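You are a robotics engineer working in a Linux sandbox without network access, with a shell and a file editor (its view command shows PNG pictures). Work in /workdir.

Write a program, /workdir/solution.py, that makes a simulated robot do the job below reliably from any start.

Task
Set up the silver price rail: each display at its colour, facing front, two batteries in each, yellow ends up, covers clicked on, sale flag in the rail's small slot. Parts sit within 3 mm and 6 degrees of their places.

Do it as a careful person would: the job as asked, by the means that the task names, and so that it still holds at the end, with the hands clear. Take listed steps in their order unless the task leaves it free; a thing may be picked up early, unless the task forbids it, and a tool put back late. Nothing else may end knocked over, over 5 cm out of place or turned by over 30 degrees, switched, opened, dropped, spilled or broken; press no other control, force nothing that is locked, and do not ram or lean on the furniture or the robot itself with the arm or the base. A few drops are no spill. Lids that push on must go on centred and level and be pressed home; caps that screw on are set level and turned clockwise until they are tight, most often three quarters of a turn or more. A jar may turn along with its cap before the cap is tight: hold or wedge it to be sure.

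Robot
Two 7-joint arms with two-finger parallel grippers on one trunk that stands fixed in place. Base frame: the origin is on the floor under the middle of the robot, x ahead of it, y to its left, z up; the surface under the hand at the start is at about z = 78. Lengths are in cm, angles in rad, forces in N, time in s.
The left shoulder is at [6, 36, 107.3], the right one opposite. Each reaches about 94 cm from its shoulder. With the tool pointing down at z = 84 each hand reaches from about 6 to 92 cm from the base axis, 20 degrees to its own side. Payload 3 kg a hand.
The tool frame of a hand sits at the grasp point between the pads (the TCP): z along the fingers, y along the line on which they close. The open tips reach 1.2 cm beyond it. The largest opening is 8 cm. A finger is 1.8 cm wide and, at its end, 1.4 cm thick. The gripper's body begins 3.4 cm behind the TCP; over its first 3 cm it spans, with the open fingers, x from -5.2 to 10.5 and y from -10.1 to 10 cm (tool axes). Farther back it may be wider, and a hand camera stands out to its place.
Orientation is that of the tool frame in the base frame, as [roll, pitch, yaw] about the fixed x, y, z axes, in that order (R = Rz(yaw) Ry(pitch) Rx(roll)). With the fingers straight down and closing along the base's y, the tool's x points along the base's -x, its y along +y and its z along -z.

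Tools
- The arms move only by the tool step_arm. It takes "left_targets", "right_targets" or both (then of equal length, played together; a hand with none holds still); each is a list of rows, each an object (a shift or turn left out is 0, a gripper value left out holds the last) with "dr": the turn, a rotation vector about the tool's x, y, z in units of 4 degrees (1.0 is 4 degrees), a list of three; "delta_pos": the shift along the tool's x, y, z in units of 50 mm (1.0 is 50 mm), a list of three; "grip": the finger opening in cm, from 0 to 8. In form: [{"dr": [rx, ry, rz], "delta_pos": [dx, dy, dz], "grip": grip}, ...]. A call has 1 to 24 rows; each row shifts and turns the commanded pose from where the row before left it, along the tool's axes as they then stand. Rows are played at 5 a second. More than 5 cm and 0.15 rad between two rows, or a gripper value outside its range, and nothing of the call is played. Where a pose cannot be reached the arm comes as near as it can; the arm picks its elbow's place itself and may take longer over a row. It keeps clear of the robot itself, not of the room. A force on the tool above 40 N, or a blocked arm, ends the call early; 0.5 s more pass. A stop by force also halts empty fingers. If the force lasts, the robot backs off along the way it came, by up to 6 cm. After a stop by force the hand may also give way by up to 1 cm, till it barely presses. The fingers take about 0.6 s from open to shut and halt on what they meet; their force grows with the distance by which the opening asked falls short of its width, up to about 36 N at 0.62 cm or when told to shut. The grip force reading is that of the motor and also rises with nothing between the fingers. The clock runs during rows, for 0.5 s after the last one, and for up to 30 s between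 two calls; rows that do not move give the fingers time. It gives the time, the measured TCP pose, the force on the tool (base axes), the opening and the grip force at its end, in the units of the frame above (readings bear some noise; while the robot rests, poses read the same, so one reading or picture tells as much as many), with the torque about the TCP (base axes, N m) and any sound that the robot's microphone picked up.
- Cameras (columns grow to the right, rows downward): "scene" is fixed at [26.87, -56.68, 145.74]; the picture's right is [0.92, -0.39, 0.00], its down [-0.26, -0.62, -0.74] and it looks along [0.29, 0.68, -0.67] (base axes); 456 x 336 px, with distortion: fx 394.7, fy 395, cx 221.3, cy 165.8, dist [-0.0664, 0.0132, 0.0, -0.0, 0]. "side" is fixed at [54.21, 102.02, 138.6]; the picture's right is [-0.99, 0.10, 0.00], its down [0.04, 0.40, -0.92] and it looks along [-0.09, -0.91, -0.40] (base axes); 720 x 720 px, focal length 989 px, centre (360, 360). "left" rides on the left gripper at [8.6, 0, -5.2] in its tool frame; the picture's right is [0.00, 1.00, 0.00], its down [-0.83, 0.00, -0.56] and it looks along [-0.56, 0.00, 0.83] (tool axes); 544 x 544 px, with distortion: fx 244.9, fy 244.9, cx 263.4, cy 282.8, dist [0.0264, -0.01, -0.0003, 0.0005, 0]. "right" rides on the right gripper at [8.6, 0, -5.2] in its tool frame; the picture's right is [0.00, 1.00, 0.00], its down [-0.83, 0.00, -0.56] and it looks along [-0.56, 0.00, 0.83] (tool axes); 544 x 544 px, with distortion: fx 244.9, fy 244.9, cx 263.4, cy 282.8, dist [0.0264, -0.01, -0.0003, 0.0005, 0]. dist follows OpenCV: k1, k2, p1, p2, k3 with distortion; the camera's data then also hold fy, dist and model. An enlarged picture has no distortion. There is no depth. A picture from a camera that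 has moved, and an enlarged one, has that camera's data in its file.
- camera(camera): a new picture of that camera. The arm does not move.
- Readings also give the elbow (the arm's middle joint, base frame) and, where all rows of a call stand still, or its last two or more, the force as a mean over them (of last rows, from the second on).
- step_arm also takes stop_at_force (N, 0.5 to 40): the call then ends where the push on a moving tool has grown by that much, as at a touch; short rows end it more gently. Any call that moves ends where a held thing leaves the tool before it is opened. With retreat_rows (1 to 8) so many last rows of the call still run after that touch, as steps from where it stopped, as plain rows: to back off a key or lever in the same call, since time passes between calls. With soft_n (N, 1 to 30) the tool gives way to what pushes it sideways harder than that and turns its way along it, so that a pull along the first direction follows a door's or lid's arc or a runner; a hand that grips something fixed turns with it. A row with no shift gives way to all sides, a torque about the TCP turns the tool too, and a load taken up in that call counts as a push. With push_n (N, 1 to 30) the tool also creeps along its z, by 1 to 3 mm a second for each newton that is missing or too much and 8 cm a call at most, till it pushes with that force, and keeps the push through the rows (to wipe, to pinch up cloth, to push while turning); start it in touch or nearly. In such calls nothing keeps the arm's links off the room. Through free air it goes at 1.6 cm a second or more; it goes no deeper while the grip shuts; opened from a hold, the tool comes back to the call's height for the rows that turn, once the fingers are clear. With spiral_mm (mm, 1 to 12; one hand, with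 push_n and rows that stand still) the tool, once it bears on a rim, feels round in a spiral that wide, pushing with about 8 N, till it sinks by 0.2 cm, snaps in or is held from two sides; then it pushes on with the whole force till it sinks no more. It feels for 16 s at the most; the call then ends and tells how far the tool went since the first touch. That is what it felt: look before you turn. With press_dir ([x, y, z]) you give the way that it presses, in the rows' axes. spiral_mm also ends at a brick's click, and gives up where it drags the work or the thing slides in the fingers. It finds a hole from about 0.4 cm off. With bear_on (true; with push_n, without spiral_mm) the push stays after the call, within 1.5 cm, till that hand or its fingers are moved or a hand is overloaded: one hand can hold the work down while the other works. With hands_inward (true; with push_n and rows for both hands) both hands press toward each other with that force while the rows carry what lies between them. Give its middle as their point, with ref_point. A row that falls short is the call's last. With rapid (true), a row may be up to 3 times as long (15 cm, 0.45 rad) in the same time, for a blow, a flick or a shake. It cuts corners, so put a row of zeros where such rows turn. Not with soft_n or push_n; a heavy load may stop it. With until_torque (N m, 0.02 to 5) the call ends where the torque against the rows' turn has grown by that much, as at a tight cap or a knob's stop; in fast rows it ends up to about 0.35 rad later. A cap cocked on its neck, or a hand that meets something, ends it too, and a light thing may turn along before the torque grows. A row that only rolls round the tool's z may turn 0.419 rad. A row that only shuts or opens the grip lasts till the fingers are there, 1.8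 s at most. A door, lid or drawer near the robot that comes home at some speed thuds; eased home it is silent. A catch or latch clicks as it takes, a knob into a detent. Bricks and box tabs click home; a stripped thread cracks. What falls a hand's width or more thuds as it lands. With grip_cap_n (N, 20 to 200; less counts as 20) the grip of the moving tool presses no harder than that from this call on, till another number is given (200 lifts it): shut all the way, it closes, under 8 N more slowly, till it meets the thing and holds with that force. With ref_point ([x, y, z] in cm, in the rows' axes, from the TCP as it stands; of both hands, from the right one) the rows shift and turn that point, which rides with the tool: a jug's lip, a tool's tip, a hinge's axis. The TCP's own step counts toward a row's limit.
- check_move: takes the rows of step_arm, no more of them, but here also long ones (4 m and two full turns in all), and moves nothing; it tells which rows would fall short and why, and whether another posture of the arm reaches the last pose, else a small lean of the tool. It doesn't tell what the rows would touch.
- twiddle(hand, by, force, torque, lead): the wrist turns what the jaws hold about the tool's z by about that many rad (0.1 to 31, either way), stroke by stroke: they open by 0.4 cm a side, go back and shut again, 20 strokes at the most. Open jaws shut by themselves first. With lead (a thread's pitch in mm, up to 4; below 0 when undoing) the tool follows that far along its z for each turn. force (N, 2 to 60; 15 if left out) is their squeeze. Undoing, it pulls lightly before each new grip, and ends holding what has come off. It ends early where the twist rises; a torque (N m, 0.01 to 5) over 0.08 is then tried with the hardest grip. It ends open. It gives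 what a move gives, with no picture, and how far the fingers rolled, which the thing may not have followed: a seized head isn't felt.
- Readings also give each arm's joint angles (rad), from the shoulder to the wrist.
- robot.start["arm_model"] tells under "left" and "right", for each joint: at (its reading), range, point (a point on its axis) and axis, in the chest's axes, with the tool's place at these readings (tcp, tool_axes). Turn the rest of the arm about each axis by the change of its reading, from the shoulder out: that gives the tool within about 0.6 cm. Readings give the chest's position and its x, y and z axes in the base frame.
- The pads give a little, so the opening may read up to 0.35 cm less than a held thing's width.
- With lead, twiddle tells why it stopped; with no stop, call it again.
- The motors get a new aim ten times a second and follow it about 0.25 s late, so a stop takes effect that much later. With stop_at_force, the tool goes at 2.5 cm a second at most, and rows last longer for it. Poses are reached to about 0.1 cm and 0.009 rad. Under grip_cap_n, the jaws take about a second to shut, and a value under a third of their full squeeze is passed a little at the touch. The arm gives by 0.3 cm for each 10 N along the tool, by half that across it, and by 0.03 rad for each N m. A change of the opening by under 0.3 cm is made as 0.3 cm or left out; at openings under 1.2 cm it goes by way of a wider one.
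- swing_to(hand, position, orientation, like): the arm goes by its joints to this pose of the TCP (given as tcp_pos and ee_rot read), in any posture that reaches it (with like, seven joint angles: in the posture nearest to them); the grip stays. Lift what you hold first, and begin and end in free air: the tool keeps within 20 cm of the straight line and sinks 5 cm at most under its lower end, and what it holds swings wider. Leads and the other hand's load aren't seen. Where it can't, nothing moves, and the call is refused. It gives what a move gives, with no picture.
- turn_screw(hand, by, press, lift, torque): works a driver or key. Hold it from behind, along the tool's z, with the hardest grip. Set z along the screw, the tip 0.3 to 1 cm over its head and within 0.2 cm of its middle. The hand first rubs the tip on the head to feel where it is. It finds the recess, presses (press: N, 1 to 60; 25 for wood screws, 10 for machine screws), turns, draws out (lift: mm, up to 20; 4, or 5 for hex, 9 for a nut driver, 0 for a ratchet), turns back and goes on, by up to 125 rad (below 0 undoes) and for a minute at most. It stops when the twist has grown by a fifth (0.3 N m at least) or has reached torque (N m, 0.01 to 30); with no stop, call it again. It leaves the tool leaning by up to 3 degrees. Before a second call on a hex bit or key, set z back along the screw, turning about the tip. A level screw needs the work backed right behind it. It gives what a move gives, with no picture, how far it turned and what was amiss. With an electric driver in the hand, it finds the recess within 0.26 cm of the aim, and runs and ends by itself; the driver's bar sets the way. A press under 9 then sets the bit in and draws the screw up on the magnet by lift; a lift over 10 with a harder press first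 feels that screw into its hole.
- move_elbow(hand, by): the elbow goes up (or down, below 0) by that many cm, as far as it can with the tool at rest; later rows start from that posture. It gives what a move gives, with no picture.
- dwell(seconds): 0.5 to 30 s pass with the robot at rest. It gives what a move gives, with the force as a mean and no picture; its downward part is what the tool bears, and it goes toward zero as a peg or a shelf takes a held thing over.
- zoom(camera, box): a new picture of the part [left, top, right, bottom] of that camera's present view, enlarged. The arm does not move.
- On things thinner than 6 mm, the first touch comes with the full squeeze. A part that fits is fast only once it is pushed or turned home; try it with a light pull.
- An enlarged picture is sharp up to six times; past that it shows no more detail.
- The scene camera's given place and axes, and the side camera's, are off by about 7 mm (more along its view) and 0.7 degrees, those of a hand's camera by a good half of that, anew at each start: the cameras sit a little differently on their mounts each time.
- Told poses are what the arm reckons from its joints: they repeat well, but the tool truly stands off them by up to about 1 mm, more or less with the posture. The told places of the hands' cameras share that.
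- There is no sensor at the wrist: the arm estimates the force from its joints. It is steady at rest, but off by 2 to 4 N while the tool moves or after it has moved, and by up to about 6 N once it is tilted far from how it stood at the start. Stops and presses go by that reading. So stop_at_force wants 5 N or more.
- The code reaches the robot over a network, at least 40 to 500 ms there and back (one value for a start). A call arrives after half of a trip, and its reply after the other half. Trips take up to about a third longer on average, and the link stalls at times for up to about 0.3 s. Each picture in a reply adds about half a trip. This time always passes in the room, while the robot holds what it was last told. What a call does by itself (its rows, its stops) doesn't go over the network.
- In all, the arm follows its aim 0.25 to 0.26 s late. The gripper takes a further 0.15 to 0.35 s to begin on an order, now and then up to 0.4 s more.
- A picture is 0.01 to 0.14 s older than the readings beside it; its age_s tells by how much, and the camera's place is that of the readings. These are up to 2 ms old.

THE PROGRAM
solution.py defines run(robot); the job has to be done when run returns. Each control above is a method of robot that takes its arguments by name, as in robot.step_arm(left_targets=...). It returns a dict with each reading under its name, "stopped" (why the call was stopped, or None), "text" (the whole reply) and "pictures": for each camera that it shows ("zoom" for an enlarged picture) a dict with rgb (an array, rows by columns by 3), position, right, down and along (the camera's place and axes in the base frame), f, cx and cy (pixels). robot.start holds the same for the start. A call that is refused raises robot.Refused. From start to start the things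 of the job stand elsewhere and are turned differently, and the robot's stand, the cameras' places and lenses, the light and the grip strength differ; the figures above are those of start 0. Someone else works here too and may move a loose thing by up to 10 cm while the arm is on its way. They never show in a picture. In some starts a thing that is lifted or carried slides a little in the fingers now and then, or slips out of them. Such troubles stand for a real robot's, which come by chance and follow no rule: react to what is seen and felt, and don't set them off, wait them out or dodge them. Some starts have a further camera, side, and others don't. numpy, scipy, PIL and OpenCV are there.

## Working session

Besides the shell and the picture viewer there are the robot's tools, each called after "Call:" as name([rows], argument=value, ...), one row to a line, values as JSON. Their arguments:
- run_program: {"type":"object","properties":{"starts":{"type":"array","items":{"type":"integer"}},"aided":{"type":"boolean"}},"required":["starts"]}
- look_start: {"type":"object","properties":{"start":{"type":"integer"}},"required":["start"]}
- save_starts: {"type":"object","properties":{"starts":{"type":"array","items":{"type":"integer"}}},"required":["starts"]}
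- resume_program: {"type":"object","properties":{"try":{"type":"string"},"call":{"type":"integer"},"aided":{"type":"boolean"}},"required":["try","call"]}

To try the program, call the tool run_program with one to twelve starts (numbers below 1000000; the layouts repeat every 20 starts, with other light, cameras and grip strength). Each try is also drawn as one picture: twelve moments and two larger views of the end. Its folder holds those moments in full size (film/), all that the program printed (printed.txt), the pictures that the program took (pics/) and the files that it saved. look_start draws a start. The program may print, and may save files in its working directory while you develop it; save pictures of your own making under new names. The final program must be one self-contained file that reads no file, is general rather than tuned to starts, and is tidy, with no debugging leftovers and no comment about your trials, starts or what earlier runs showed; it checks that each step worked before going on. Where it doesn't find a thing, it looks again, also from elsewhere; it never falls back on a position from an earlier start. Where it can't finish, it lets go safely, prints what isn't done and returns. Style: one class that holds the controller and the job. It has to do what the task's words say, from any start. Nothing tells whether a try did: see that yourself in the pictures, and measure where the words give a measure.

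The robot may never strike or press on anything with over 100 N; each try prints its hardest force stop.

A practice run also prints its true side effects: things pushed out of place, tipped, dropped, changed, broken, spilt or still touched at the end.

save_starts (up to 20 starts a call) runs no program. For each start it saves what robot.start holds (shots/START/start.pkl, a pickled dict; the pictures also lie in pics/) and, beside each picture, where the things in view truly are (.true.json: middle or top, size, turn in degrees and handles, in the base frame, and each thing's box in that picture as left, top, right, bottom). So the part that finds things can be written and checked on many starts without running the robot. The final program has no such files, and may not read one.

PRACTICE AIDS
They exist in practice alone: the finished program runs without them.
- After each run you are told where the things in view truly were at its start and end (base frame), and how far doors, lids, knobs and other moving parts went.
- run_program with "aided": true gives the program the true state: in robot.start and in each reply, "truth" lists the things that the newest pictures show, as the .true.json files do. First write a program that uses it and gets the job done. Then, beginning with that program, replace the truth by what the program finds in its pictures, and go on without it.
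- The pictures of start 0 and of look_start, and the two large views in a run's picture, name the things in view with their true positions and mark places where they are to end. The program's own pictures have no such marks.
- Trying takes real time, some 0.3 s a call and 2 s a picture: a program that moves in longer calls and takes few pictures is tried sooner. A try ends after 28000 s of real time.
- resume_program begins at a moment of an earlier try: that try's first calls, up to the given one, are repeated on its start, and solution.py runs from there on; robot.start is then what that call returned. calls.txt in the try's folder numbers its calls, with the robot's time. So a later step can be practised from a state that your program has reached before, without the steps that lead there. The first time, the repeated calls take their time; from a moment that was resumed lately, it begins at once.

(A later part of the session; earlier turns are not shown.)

```bash
cd /workdir; ls; ls dev dev/src; wc -l dev/src/*; cat dev/mk.sh
```

```text
dev
pics
runs
shots
solution.py
start0
dev:
c1.py
c2.py
c3.py
c4.py
c5.py
c6.py
c7.py
c8.py
chk.py
col1.py
e1.py
e2.py
ed.py
fit1.py
fit2.py
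h.py
hx.py
last.sh
lib.py
mk.sh
mont.py
off.py
p1.py
p2.py
p3.py
p4.py
p5.py
pc.py
rep.py
runs.txt
s1.py
s2.py
src
src_v1
src_v2
src_v3
src_v4
src_v5
stress.py
t1.py
t10.py
t11.py
t12.py
t13.py
t2.py
t3.py
t4.py
t5.py
t6.py
t7.py
t8.py
t9.py
vis.py
wrap.py
x1.py
x2.py
x3.py
x4.py

dev/src:
a_head.py
b_ctl.py
c_vis.py
d_job.py
  356 dev/src/a_head.py
  229 dev/src/b_ctl.py
  259 dev/src/c_vis.py
  506 dev/src/d_job.py
 1350 total
#!/bin/bash
# mk.sh [dev [state.pkl [extra.py]]] : builds solution.py from dev/src (with the dev wrapper if asked; state = resume from that dump)
cd /workdir/dev; cat src/*.py > ../solution.py
if [ "$1" = dev ]; then cat wrap.py >> ../solution.py; [ -n "$2" ] && echo "RESUME='$2'" >> ../solution.py; [ -n "$3" ] && cat $3 >> ../solution.py; fi
python3 -m py_compile ../solution.py; rm -rf ../__pycache__
```

```bash
cd /workdir/dev/src; cat a_head.py b_ctl.py
```

```text
"""Set up the price rail: displays, batteries, covers and the sale flag.

Lengths are in cm, angles in rad, forces in N, hues in degrees. A pose is a 4 x 4 matrix in the
base frame. A thing's own frame sits at its middle: x toward its back, y along it, z up.

Things are found and measured by laying their shapes (edges and painted spots) over the pictures
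of the hand cameras.
"""
from contextlib import suppress
from itertools import product
from types import SimpleNamespace

import cv2
import numpy as np
from numpy.linalg import inv, norm
from scipy.optimize import least_squares
from scipy.spatial.transform import Rotation

AXES = np.eye(3)
X, Y, Z = AXES
DOWN = np.diag([-1.0, 1.0, -1.0, 1.0])
SIDES = {"left": 1, "right": -1}
OTHER = {"left": "right", "right": "left"}
SHOULDERS = {hand: np.array([6.0, 36.0 * side, 107.3]) for hand, side in SIDES.items()}
TABLE_HEIGHT = 78.0
FINGERTIP = 1.2
# The gripper's body as boxes that reach back to the wrist: least x, most x, half of y, front z. The camera is last.
PALM = ((-2.0, 2.0, 10.3, -3.4), (-2.8, 2.8, 10.3, -6.0), (-5.3, 0.0, 1.9, -3.5), (-5.5, 5.5, 9.5, -10.0),
        (0.0, 7.0, 1.5, -7.0), (9.0, 10.6, 1.5, -5.8), (6.8, 9.4, 1.5, -4.5))

POCKETS = (-7.5, 2.5, 12.5)
SLOT = -15.0
BORES = (-2.0, 2.0)
YELLOW, RED, BLUE = 46.0, 0.0, 205.0

# How far a pose may be off, as shifts and turns: along the base's axes, or the tool's for a held part.
STANDING = (0.4, 0.4, 0.15, 0.03, 0.03, 0.06)
LOOSE = (0.3, 0.3, 0.3, 0.06, 0.06, 0.06)
MEASURED = (0.1, 0.1, 0.08, 0.015, 0.015, 0.01)
HELD = (0.3, 0.1, 0.5, 0.02, 0.08, 0.02)

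# Views of the left hand (the right one's mirror them): shift from the middle, yaw, pitch, distance.
SURVEY = (((0, 0), 0.4, -0.1, 34), ((-2, 13), 0, 0.4, 28), ((0, -12), 0, -0.3, 26),
          ((-3, -10), -0.8, 0.1, 24), ((4, 4), -1.57, 0, 21))
# Pairs of views (yaw, pitch) for a search.
SIGHTS = (((0, 0.3), (-0.5, -0.1)), ((-1.4, 0.2), (0.5, 0.1)), ((-2.0, 0.1), (0, -0.3)))
CLOSE_UPS = ((1.1, -0.1), (0, -0.1), (-1.4, -0.1), (-2.8, -0.1))
# Where a part that meets the rim is tried next, along the tool's x and y: pictures tell x less well.
RETRIES = ((0, 0), (0, 0), (0.07, 0), (-0.07, 0), (0, 0.07), (0, -0.07), (0.14, 0), (-0.14, 0), (0.1, 0.08),
           (-0.1, -0.08), (0.1, -0.08), (-0.1, 0.08), (0.22, 0), (-0.22, 0))

SEEDS = 200000
UNSEEN = 0.3  # the rating of what a picture does not show
EDGE, CONTOUR, OWN, VIVID, PLAIN, PALE, DARK = range(7)
SAMPLE = np.dtype([("point", "f4", 3), ("along", "f4", 3), ("faces", "f4", (2, 3)),
                   ("rounding", "f4"), ("look", "i4")])


def frame(position=(0, 0, 0), turn=(0, 0, 0)):
    """Pose from a position and a rotation vector; also for stacks of them."""
    pose = np.zeros(np.broadcast_shapes(np.shape(position), np.shape(turn))[:-1] + (4, 4))
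    pose[..., :3, :3], pose[..., :3, 3], pose[..., 3, 3] = Rotation.from_rotvec(turn).as_matrix(), position, 1
    return pose


QUARTER_TURNS = frame(turn=Rotation.create_group("O").as_rotvec())


def place(pose):
    return pose[..., :3, 3]


def apply(pose, points):
    return np.asarray(points) @ pose[:3, :3].T + place(pose)


def nudged(pose, step, axes=AXES):
    """The pose shifted by step[:3] and turned about its own origin by step[3:], along axes."""
    step = np.asarray(step, float)
    moved = frame(turn=step[..., 3:] @ axes.T) @ pose
    moved[..., :3, 3] = place(pose) + step[..., :3] @ axes.T
    return moved


def raised(pose, height):
    return frame(Z * height) @ pose


def offset(start, end, axes=AXES):
    """The step that nudges one pose into another."""
    turn = Rotation.from_matrix(end[:3, :3] @ start[:3, :3].T).as_rotvec()
    return np.r_[(place(end) - place(start)) @ axes, turn @ axes]


def backed(tool, distance):
    return tool @ frame(-Z * distance)


def heading(pose):
    return np.arctan2(pose[..., 1, 0] - pose[..., 0, 1], pose[..., 0, 0] + pose[..., 1, 1])


def levelled(pose):
    return frame(place(pose), Z * heading(pose))


def tool_pose(position, yaw=0.0, tilt=(0, 0)):
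    """Pose of a tool that points down, is turned by yaw and then tilted about the base's x and y."""
    return frame(position, (*tilt, 0)) @ frame(turn=Z * yaw) @ DOWN


def wrapped(angle, middle):
    return middle + (angle - middle + np.pi) % (2 * np.pi) - np.pi


def tool_yaw(tool, hand="left"):
    """The yaw of a tool, within the span through which the wrist of that hand can turn."""
    return wrapped(heading(tool @ DOWN), -1.15 * SIDES[hand])


def tool_tilt(tool):
    return offset(tool_pose(place(tool), tool_yaw(tool)), tool)[3:5]


def unit(vectors):
    return vectors / np.maximum(norm(vectors, axis=-1, keepdims=True), 1e-9)


def ramp(value, low, high):
    return np.clip((value - low) / (high - low), 0, 1)


def corners(pose, size):
    return apply(pose, np.array(list(product((-0.5, 0.5), repeat=3))) * size)


def gap_between(boxes, others):
    """A lower bound on the distance of two groups of boxes (poses, size); below 0 where they overlap."""
    least = np.inf
    for (back, size), (pose, other_size) in product([(inv(pose), size) for pose, size in boxes], others):
        between = back @ pose
        turn, shift = between[..., :3, :3], place(between)
        first = abs(shift) - (size + abs(turn) @ other_size) / 2
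        second = abs(np.einsum("...i,...ij->...j", shift, turn)) - (other_size + size @ abs(turn)) / 2
        least = np.minimum(least, np.maximum(first, second).max(-1))
    return least


def first_hit(eye, rays, boxes):
    """How many ray lengths lie between the eye and the nearest of the boxes."""
    nearest = np.full(len(rays), np.inf)
    for pose, size in boxes:
        start, way = apply(inv(pose), eye), rays @ pose[:3, :3] + 1e-9
        low, high = (-size / 2 - start) / way, (size / 2 - start) / way
        enter, leave = np.minimum(low, high).max(1), np.maximum(low, high).min(1)
        nearest = np.where((enter < leave) & (enter > 0), np.minimum(nearest, enter), nearest)
    return nearest


def samples(points, along, face, other_face, look, rounding=0.0):
    """Points of a shape with their direction, the faces that meet there and what they look like."""
    made = np.zeros(len(points), SAMPLE)
    made["point"], made["along"], made["look"], made["rounding"] = points, along, look, rounding
    made["faces"][:, 0], made["faces"][:, 1] = face, other_face
    return made


def spaced(length, step):
    count = max(1, round(length / step))
    return ((np.arange(count) + 0.5) / count - 0.5)[:, None] * length


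def block(middle, size, rounding=0.0, steps=(0.4, 0.4, 0.4)):
    """The twelve edges of a box, sampled in steps along its axes."""
    edges = []
    for axis, first, second in product(range(3), (-1, 1), (-1, 1)):
        face, other = first * AXES[axis - 1], second * AXES[axis - 2]
        centre = middle + (face + other) * (np.array(size) / 2 - rounding * (1 - 0.5 ** 0.5))
        points = centre + spaced(size[axis] - 2 * rounding, steps[axis]) * AXES[axis]
        edges.append(samples(points, AXES[axis], face, other, EDGE, rounding))
    return np.concatenate(edges)


def outline(middle, size, face, step=0.4):
    """The border of a rectangle on a face."""
    first, second = np.flatnonzero(size)
    return np.concatenate([
        samples(middle + sign * AXES[across] * size[across] / 2 + spaced(size[along], step) * AXES[along],
                AXES[along], face, face, EDGE)
        for (along, across), sign in product(((first, second), (second, first)), (-1, 1))])


def painted(middle, size, face, look, step=0.9):
    """Spots all over a rectangle on a face."""
    grid = product(*(spaced(length, step)[:, 0] for length in size))
    return samples(np.add(middle, list(grid)), X, face, face, look)


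def walls(middle, size, look, step=0.9):
    """Spots on the four upright faces of a box."""
    return np.concatenate([painted(middle + face * size / 2, size * (1 - abs(face)), face, look, step)
                           for face in (X, -X, Y, -Y)])


def spokes(count, shift=0.0):
    angles = (np.arange(count) + shift) * 2 * np.pi / count
    return np.c_[np.cos(angles), np.sin(angles), np.zeros(count)]


def ring(middle, diameter, face=None, look=EDGE, wall=False, count=16):
    """A level circle that lies on a face, on the wall of a rod, or between the two."""
    out = spokes(count)
    face = out if face is None else face
    return samples(middle + out * diameter / 2, np.cross(Z, out), face, out if wall else face, look)


def rod(heights, diameter, count=16):
    """The lines of an upright rod; of these the two that bound it in a picture show."""
    return np.concatenate([samples(Z * height + spokes(count) * diameter / 2, Z, spokes(count, -0.5),
                                   spokes(count, 0.5), CONTOUR) for height in heights])


def holds_on(box, closing, ways, shifts, depths, leans=(0,)):
    """Holds on a box: the tool comes along a way, shifted off the middle, reaches in by a depth and leans."""
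    middle, size = np.array(box)
    holds = []
    for way, shift, depth, lean, flip in product(ways, shifts, depths, leans, (1, -1)):
        side = np.cross(closing, way)
        tips = frame(middle + side * shift - way * (abs(way) @ size / 2 - depth - FINGERTIP + 0.9 * abs(lean)))
        tips[:3, :3] = np.c_[flip * side, flip * closing, way]
        cost = 3 * (depths[0] - depth) + abs(shift) + 3 * abs(lean)
        holds.append((backed(tips @ frame(turn=Y * lean), FINGERTIP), norm(closing * size), cost))
    return holds


def shape(name, size, solids, parts, entry=0.0, turns=1, holds=()):
    """A kind of thing. A part goes entry deep into its seat, which takes it in so many turns about z."""
    every = np.random.default_rng(0).permutation(np.concatenate(parts))
    holds = np.array(list(holds), [("tool", "f8", (4, 4)), ("width", "f8"), ("cost", "f8")])
    return SimpleNamespace(name=name, size=np.array(size, float), edges=every[every["look"] <= CONTOUR],
                           spots=every[every["look"] > CONTOUR], entry=entry, holds=holds,
                           solids=[(frame(middle), np.array(extent, float)) for middle, extent in solids],
                           turns=frame(turn=np.outer(np.arange(turns), Z) * 2 * np.pi / turns))


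def board_shape():
    slab, rack = ((0, 0, -0.9), (20.5, 48.4, 1.4)), ((-4.75, -17, 0.7), (8.6, 12.4, 1.8))
    return shape("parts board", (20.5, 48.4, 3.2), [slab, rack], [
        block(*slab, steps=(1, 1, 1)), block(*rack, steps=(0.7, 0.7, 0.7)),
        painted((2.3, 0, -0.2), (3.6, 48, 0), Z, OWN, 1.8), painted((7, -21.5, -0.2), (6, 5, 0), Z, OWN, 2),
        painted((-4.75, -17, 1.6), (8, 12, 0), Z, PALE, 2)])


def rail_shape():
    body = ((0, 0, 0), (4.88, 36, 3))
    parts = [block(*body, steps=(0.7, 0.7, 0.7)), outline((0, SLOT, 1.5), (0.46, 2.07, 0), Z, 0.3),
             painted((1.8, 0, 1.5), (0.5, 36, 0), Z, PLAIN, 3), painted((-1.5, -15, 1.5), (1, 5, 0), Z, PLAIN)]
    for y in POCKETS:
        parts += [outline((0, y, 1.5), (2.28, 8.48, 0), Z, 0.6), outline((-1.85, y, 1.5), (0.9, 8, 0), Z, 0.5),
                  painted((-1.85, y, 1.5), (0.5, 7.6, 0), Z, VIVID, 0.7),
                  painted((-1.85, y + 4.9, 1.5), (0.5, 1, 0), Z, PLAIN, 0.4)]
    return shape("rail", body[1], [body], parts)


def display_shape():
    body, neck = ((0, 0, -0.26), (2.2, 8.4, 6.12)), ((0, 0, 3.1), (1.6, 7.76, 0.6))
    parts = [block(*body, rounding=0.1), block(*neck), outline((-1.1, 0, 0.37), (0, 7.23, 3.82), -X),
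             painted((-1.1, 0, 0.38), (0, 6.6, 3.2), -X, PLAIN), painted((-1.1, 0, -2), (0, 8, 0.5), -X, OWN),
             painted((1.1, 0, 0.2), (0, 8, 4.6), X, OWN), painted((0, 0, 3.4), (1.2, 7.4, 0), Z, DARK, 0.7),
             painted((0, 0, -3.4), (1.8, 8, 0), -Z, OWN)]
    for sign, bore in zip((-1, 1), BORES):
        parts += [ring((0, bore, 3.4), 1.12, Z, count=20),
                  painted((0, 4.2 * sign, 0.2), (1.8, 0, 4.6), Y * sign, OWN, 0.8),
                  painted((0.97 * sign, 0, 2.8), (0.1, 8, 0), Z, OWN)]
    whole = ((0, 0, 0), (2.2, 8.4, 6.8))
    holds = (holds_on(whole, X, (-Z, Z), (0,), (2.1, 1.5, 1.0, 0.7, 0.4))
             + holds_on(whole, X, (-Y, Y), (0, -1.8, 1.8), (2.0, 1.0))
             + holds_on(whole, Z, (-X, X), (0, -1.5, 1.5, -3, 3), (0.45, 0.0)))
    return shape("display", whole[1], [body, neck], parts, entry=1.4, holds=holds)


def battery_shape():
    width, top, band = 1.04, 2.1, 0.76
    parts = [rod(np.arange(-2, 2, 0.25), width), ring(Z * top, width, Z, wall=True, count=24),
             ring(Z * band, width, count=24), ring(Z * -2.12, width - 0.02, -Z, wall=True, count=24),
             ring(Z * 2.22, 0.38, Z, count=8), ring(Z * top, 0.72, Z, OWN, count=8)]
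    parts += [ring(Z * height, width, look=OWN, count=8) for height in (1.0, 1.4, 1.8)]
    parts += [ring(Z * height, width, look=DARK, count=8) for height in (0.4, -0.3, -1.5)]
    whole = ((0, 0, 0), (width, width, 4.44))
    holds = holds_on(whole, Y, (-X, X), (0, -0.7, 0.7, -1.4, 1.4), (-0.3, -0.45))
    holds += holds_on(whole, Z, (-X, X), (0, -0.5, 0.5), (-0.3, -0.45, -0.8))
    holds += holds_on(whole, Y, (X,), (0, -1.4, 1.4), (-0.3,), (0.3, -0.3, 0.5))
    holds += holds_on(whole, Z, (X,), (0, -0.5, 0.5), (-0.3,), (0.3, -0.3, 0.5))
    holds += [hold for closing in spokes(8)[:4] for hold in holds_on(whole, closing, (-Z, Z), (0,), (0.9, 0.4))]
    return shape("battery", whole[1], [((0, 0, -0.07), (0.8, 0.8, 4.3))], parts, entry=3.4, turns=8, holds=holds)


def cover_shape():
    body = ((0, 0, 0), np.array((2.2, 8.4, 2.0)))
    parts = [block(*body, rounding=0.15, steps=(0.1, 0.3, 0.1)), outline(-Z, (1.76, 7.96, 0), -Z, 0.3),
             painted(Z, (2.2, 8.4, 0), Z, PALE, 0.7), walls(*body, PLAIN)]
    holds = (holds_on(body, X, (-Z,), (0, -1, 1, -2, 2), (0.2, 0.0))
             + holds_on(body, X, (Z,), (0, -1.5, 1.5, -3, 3), (0.25, 0.0))
             + holds_on(body, Z, (-X, X), (0, -1.5, 1.5, -3, 3), (0.45, 0.1))
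             + holds_on(body, X, (-Y, Y), (0,), (1.2, 0.5)))
    return shape("cover", body[1], [body], parts, entry=1.6, turns=2, holds=holds)


def flag_shape():
    stem, head = ((0, 0, -1.64), (0.38, 2.0, 7.32)), ((0, 0, 3.71), (0.38, 5.2, 3.42))
    parts = [block(*stem, rounding=0.05), block(*head, rounding=0.15), painted(Z * 5.4, (0.1, 5, 0), Z, OWN, 0.5)]
    for face in (X, -X):
        parts += [painted(face * 0.19 - Z, (0, 1.8, 6), face, OWN),
                  painted(face * 0.2 + Z * 2.45, (0, 5, 0.3), face, OWN, 0.6),
                  painted(face * 0.2 + Z * 5.05, (0, 5, 0.3), face, OWN, 0.6)]
    for face in (Y, -Y):
        parts += [painted(face - Z, (0.1, 0, 6), face, OWN), painted(face * 2.6 + Z * 3.75, (0.1, 0, 3), face, OWN)]
    holds = (holds_on(head, Y, (-Z,), (0,), (0.5, 0.2)) + holds_on(stem, Y, (Z,), (0,), (1.5,))
             + holds_on(head, Y, (-X, X), (0,), (-0.85, -0.95))
             + holds_on(((0, 0, 0.6), stem[1]), Y, (-X, X), (0,), (-0.85, -0.95))
             + holds_on(stem, Y, (-X, X), (-0.8, 0.8, -2.4, 2.4), (-0.85, -0.95)))
    return shape("sale flag", (0.4, 5.2, 10.8), [stem, head], parts, entry=2.0, turns=2, holds=holds)


BOARD, RAIL, DISPLAY = board_shape(), rail_shape(), display_shape()
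BATTERY, COVER, FLAG = battery_shape(), cover_shape(), flag_shape()


def new_thing(shape, hue):
    """A thing in the room. A part is given a host and a seat: the mouth of its place in the host's frame."""
    return SimpleNamespace(shape=shape, hue=hue, pose=np.eye(4), origin=None, in_tool=None, width=None,
                           host=None, seat=None, fitted=False, clicked=False, tries=0, jams=[],
                           misses=np.zeros(len(shape.holds)))


def hand_boxes(tool, opening):
    """The fingers, the body and the camera of a hand; also for stacks of poses and openings."""
    boxes = []
    for sign in (-1, 1):
        finger = np.multiply.outer(np.minimum(opening, 8) / 2, sign * Y)
        boxes += [(finger + (0, sign * 0.72, 0.1), (1.8, 1.44, 2.2)), (finger + (0, sign * 1.6, -2.2), (2.2, 3.0, 2.4))]
    boxes += [(((low + high) / 2, 0, front - 8), (high - low, 2 * half, 16)) for low, high, half, front in PALM]
    return [(tool @ frame(middle), np.array(size, float)) for middle, size in boxes]


def strain(hand, tool):
    """How awkward poses are for an arm, by its reach and the roll of its wrist; infinite where it can't take them."""
    axes, flange = tool[..., :3, :3], place(backed(tool, 20.7)) - SHOULDERS[hand]
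    forearm = np.einsum("...i,...ij->...j", unit(flange * (0.7, 0.7, 1) - 30 * Z), axes) * (1, 1, 0)
    reach = norm(flange - 8.8 * np.einsum("...ij,...j->...i", axes, unit(forearm)), axis=-1)
    yaw = SIDES[hand] * tool_yaw(tool, hand)
    roll = wrapped(SIDES[hand] * np.arctan2(-forearm[..., 1], -forearm[..., 0]), yaw)
    able = (reach < 71.3) & (abs(roll + 0.75) < 2.55) & (abs(yaw + 1.15) < 3) & (norm(forearm, axis=-1) > 0.35)
    return np.where(able, ((roll + 0.6) / 1.8) ** 4 + 0.3 * abs(yaw) + 0.3 * np.maximum(0, reach - 63), np.inf)


class RailSetter:
    """Drives the arms and the cameras, and does the job with them."""

    def __init__(self, robot):
        self.robot = robot
        self.random = np.random.default_rng(0)
        self.things = []
        self.hand = None
        self.held = None
        self.reply = robot.start
        self.tools = {hand: self.reading(hand) for hand in SIDES}
        self.mounts = {hand: [] for hand in SIDES}
        self.camera_errors = {hand: np.eye(4) for hand in SIDES}
        self.whites = {}
        self.lenses = {}
        self.rail = None
        self.board = None

    # ---- arms

    @property
    def tool(self):
        return self.tools[self.hand]

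    @property
    def opening(self):
        return self.reply[self.hand + "_width"]

    def reading(self, hand):
        turn = Rotation.from_euler("xyz", self.reply[hand + "_ee_rot"]).as_rotvec()
        return frame(self.reply[hand + "_tcp_pos"], turn)

    def set_tool(self, hand, pose):
        self.tools[hand] = pose
        if self.held and hand == self.hand:
            self.held.pose = pose @ self.held.in_tool

    def play(self, rows, **options):
        """Plays rows with the working hand; tells whether they ran to their end."""
        for first in range(0, len(rows), 24):
            self.reply = self.robot.step_arm(**{self.hand + "_targets": rows[first:first + 24]}, **options)
            self.set_tool(self.hand, self.reading(self.hand))
            if self.reply["stopped"]:
                return False
        return True

    def move(self, goal, stride=None, grip=None, easing=(), **options):
        """Takes the tool straight to a pose, more gently with a load; extra rows end the easing distances before it."""
        stride = stride or (1.5 if self.held else 4.0)
        start, end = (np.r_[place(tool), tool_yaw(tool, self.hand), tool_tilt(tool)] for tool in (self.tool, goal))
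        length, turn = norm((end - start)[:3]), norm((end - start)[3:])
        shares = np.linspace(0, 1, int(max(length / stride, turn / 0.12)) + 2)
        shares = np.union1d(shares, [1 - distance / length for distance in easing if distance < length])
        path = [tool_pose(stop[:3], stop[3], stop[4:]) for stop in start + np.outer(shares, end - start)]
        rows = []
        for before, after in zip(path, path[1:]):
            step = offset(before, after, before[:3, :3])
            rows.append({"delta_pos": (step[:3] / 5).tolist(), "dr": (np.degrees(step[3:]) / 4).tolist()})
        if grip is not None:
            rows[0]["grip"] = min(8.0, float(grip))
        return self.play(rows, **options)

    def feel(self, goal):
        """Moves slowly, at the end more so, and stops at a touch."""
        return self.move(goal, stride=0.5, easing=(0.3, 0.2, 0.1), stop_at_force=7)

    def grip(self, opening):
        self.play([{"grip": min(8.0, float(opening))}])

    def overhead(self, tool):
        """A pose drawn back along the fingers till the hand and its load pass over everything."""
        boxes = hand_boxes(tool, 8) + (self.solids(self.held, tool @ self.held.in_tool) if self.held else [])
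        tops = [self.top(thing) for thing in self.things if thing is not self.held] + [TABLE_HEIGHT + 11]
        climb = max(tops) + 1.2 - min(corners(*box)[:, 2].min() for box in boxes)
        return backed(tool, max(0.0, climb) / max(0.5, -tool[2, 2]))

    def rise(self):
        goal = self.overhead(self.tool)
        if norm(place(goal) - place(self.tool)) < 0.3:
            return True
        return self.move(goal, stop_at_force=15) if self.held else self.move(goal)

    def unwind(self):
        """Swings an arm whose shoulder has wound up back into its plain posture, high above the table."""
        joints = self.reply[self.hand + "_joint angles"]
        if max(abs(joints[0]), abs(joints[2])) < 2.0:
            return
        self.move(tool_pose((50, 30 * SIDES[self.hand], 110), tool_yaw(self.tool)))
        with suppress(self.robot.Refused):
            self.reply = self.robot.swing_to(hand=self.hand, position=self.reply[self.hand + "_tcp_pos"],
                                             orientation=self.reply[self.hand + "_ee_rot"],
                                             like=[0, 0, 0, 2.2, 0, 1.1, joints[6]])
            self.set_tool(self.hand, self.reading(self.hand))

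    def travel(self, goal, grip=None):
        """Goes up, then across to a pose, or to above it where it lies low."""
        goal = self.overhead(goal)
        if not self.rise():
            return False
        self.unwind()
        if not self.move(goal, grip=grip):
            return False
        return norm(place(goal) - place(self.tool)) < 0.8 or self.move(goal)

    def park(self, hand):
        self.hand = hand
        goal = tool_pose((36, 46 * SIDES[hand], 110))
        if norm(place(goal) - place(self.tool)) > 3:
            self.move(raised(self.tool, max(0.0, 102 - place(self.tool)[2])))
            self.move(goal)

    def use(self, hand):
        """Makes a hand the working one, with the other out of its way."""
        if hand != self.hand:
            self.park(OTHER[hand])
            self.hand = hand

    # ---- things

    def set_pose(self, thing, pose):
        """Moves a thing along with what sits in it."""
        for other in self.things:
            if other.host is thing and other.fitted:
                self.set_pose(other, pose @ inv(thing.pose) @ other.pose)
        thing.pose = pose
        if thing is self.held:
            thing.in_tool = inv(self.tool) @ pose

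    @staticmethod
    def top(thing):
        return corners(thing.pose, thing.shape.size)[:, 2].max()

    @staticmethod
    def solids(thing, pose=None):
        return [((thing.pose if pose is None else pose) @ middle, size) for middle, size in thing.shape.solids]

    def table(self):
        height = place(self.board.pose)[2] - BOARD.size[2] / 2 if self.board else TABLE_HEIGHT - 1
        return frame(Z * (height - 5)), np.array([400, 400, 10])

    def obstacles(self, but):
        return [box for thing in self.things if thing is not but for box in self.solids(thing)]

    def ground(self, points, boxes):
        """The height of the table, or of the boxes on it, at these points."""
        sky = points[0] + 1000 * Z
        return sky[2] + (points - sky)[:, 2] * first_hit(sky, points - sky, boxes + [self.table()])

    # ---- pictures

    def make_view(self, hand, picture):
        """A picture without distortion and colour cast, with its camera and its edges."""
        told = frame(picture["position"], Rotation.from_matrix(
            np.array([picture["right"], picture["down"], picture["along"]]).T).as_rotvec())
        lens = np.array([[picture["f"], 0, picture["cx"] - 0.5],
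                         [0, picture.get("fy", picture["f"]), picture["cy"] - 0.5], [0, 0, 1]])
        image = np.asarray(picture["rgb"], np.float32)
        if picture.get("dist") is not None:
            maps = cv2.initUndistortRectifyMap(lens, np.array(picture["dist"], float), None, lens,
                                               image.shape[1::-1], cv2.CV_32FC1)
            image = cv2.remap(image, *maps, cv2.INTER_CUBIC, borderMode=cv2.BORDER_REPLICATE)
        if hand not in self.whites:
            self.whites[hand], self.lenses[hand] = self.white_of(image), lens
        image = cv2.GaussianBlur(np.maximum(image, 0) / self.whites[hand], (0, 0), 0.8)

        self.mounts[hand].append(offset(np.eye(4), inv(self.reading(hand)) @ told))
        self.set_tool(hand, told @ inv(self.mount(hand)))
        own, other = (hand_boxes(self.tools[side], self.reply[side + "_width"]) for side in (hand, OTHER[hand]))
        load = self.held if hand == self.hand else None
        gap, normal = self.edge_maps(image)
        return SimpleNamespace(hand=hand, told=told, lens=lens, image=image, gap=gap, normal=normal,
                               hsv=cv2.split(cv2.cvtColor(image, cv2.COLOR_RGB2HSV)), screens=own[:-1] + other,
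                               load=load, load_boxes=self.solids(load) if load else [])

    @staticmethod
    def white_of(image):
        """The colour of the light grey things in a wide picture."""
        pixels = image[::4, ::4].reshape(-1, 3) + 1
        pixels = pixels[pixels.min(1) > 0.6 * pixels.max(1)]
        light = pixels[pixels.sum(1) > np.percentile(pixels.sum(1), 60)]
        return np.median(light, axis=0)

    @staticmethod
    def edge_maps(image):
        """For each pixel, the distance to the nearest edge and that edge's normal."""
        contrast = cv2.GaussianBlur(np.log(image + 0.25), (0, 0), 0.6)
        slopes = np.stack([cv2.Sobel(contrast, cv2.CV_32F, 1, 0), cv2.Sobel(contrast, cv2.CV_32F, 0, 1)], -1) / 8
        strongest = (slopes ** 2).sum(-1).argmax(-1)
        slope = np.take_along_axis(slopes, strongest[..., None, None], 2)[:, :, 0]
        low = max(0.009, 2.5 * float(np.median(norm(slope, axis=-1))))
        scaled = (slope * 10000).astype(np.int16)
        edges = cv2.Canny(scaled[..., 0].copy(), scaled[..., 1].copy(), low * 10000, low * 18000, L2gradient=True)
        edges[0, 0] = 255
        gap, nearest = cv2.distanceTransformWithLabels(255 - edges, cv2.DIST_L2, 5, labelType=cv2.DIST_LABEL_PIXEL)
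        return gap, unit(slope[edges > 0])[nearest - 1]

    def mount(self, hand):
        """The told camera in the tool's frame, as the mean of all readings."""
        return nudged(np.eye(4), np.mean(self.mounts[hand], axis=0))

    def camera(self, view):
        return view.told @ self.camera_errors[view.hand]

    def look(self, *boxes):
        """A picture from the working hand, enlarged on the boxes (pose, size) where there are any."""
        if boxes:
            points = np.vstack([corners(pose, size + 1.6) for pose, size in boxes])
            camera = self.tool @ self.mount(self.hand) @ self.camera_errors[self.hand]
            pixels = np.clip(self.project(camera, self.lenses[self.hand], points)[0], 0, 543)
            low, high = pixels.min(0), pixels.max(0)
            span = int(max(120, *(high - low)))
            if span < 450:
                left, top = np.clip((low + high - span) / 2, 0, 544 - span).astype(int).tolist()
                reply = self.robot.zoom(camera=self.hand, box=[left, top, left + span, top + span])
                return self.make_view(self.hand, reply["pictures"]["zoom"])
        return self.make_view(self.hand, self.robot.camera(camera=self.hand)["pictures"][self.hand])

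    def look_from(self, target, yaw, pitch, distance, *boxes):
        """A picture of a point from a given side; the right hand's yaw mirrors the left one's."""
        tool = frame(turn=Z * yaw * SIDES[self.hand]) @ frame(turn=Y * pitch) @ DOWN
        sight = apply(self.mount(self.hand), unit(np.array([0, -0.2, 1])) * distance)
        self.travel(frame(target - apply(tool, sight)) @ tool)
        return self.look(*boxes)

    @staticmethod
    def project(camera, lens, points):
        seen = apply(inv(camera), points) @ lens.T
        return seen[:, :2] / np.maximum(seen[:, 2:], 0.5), seen[:, 2]
```

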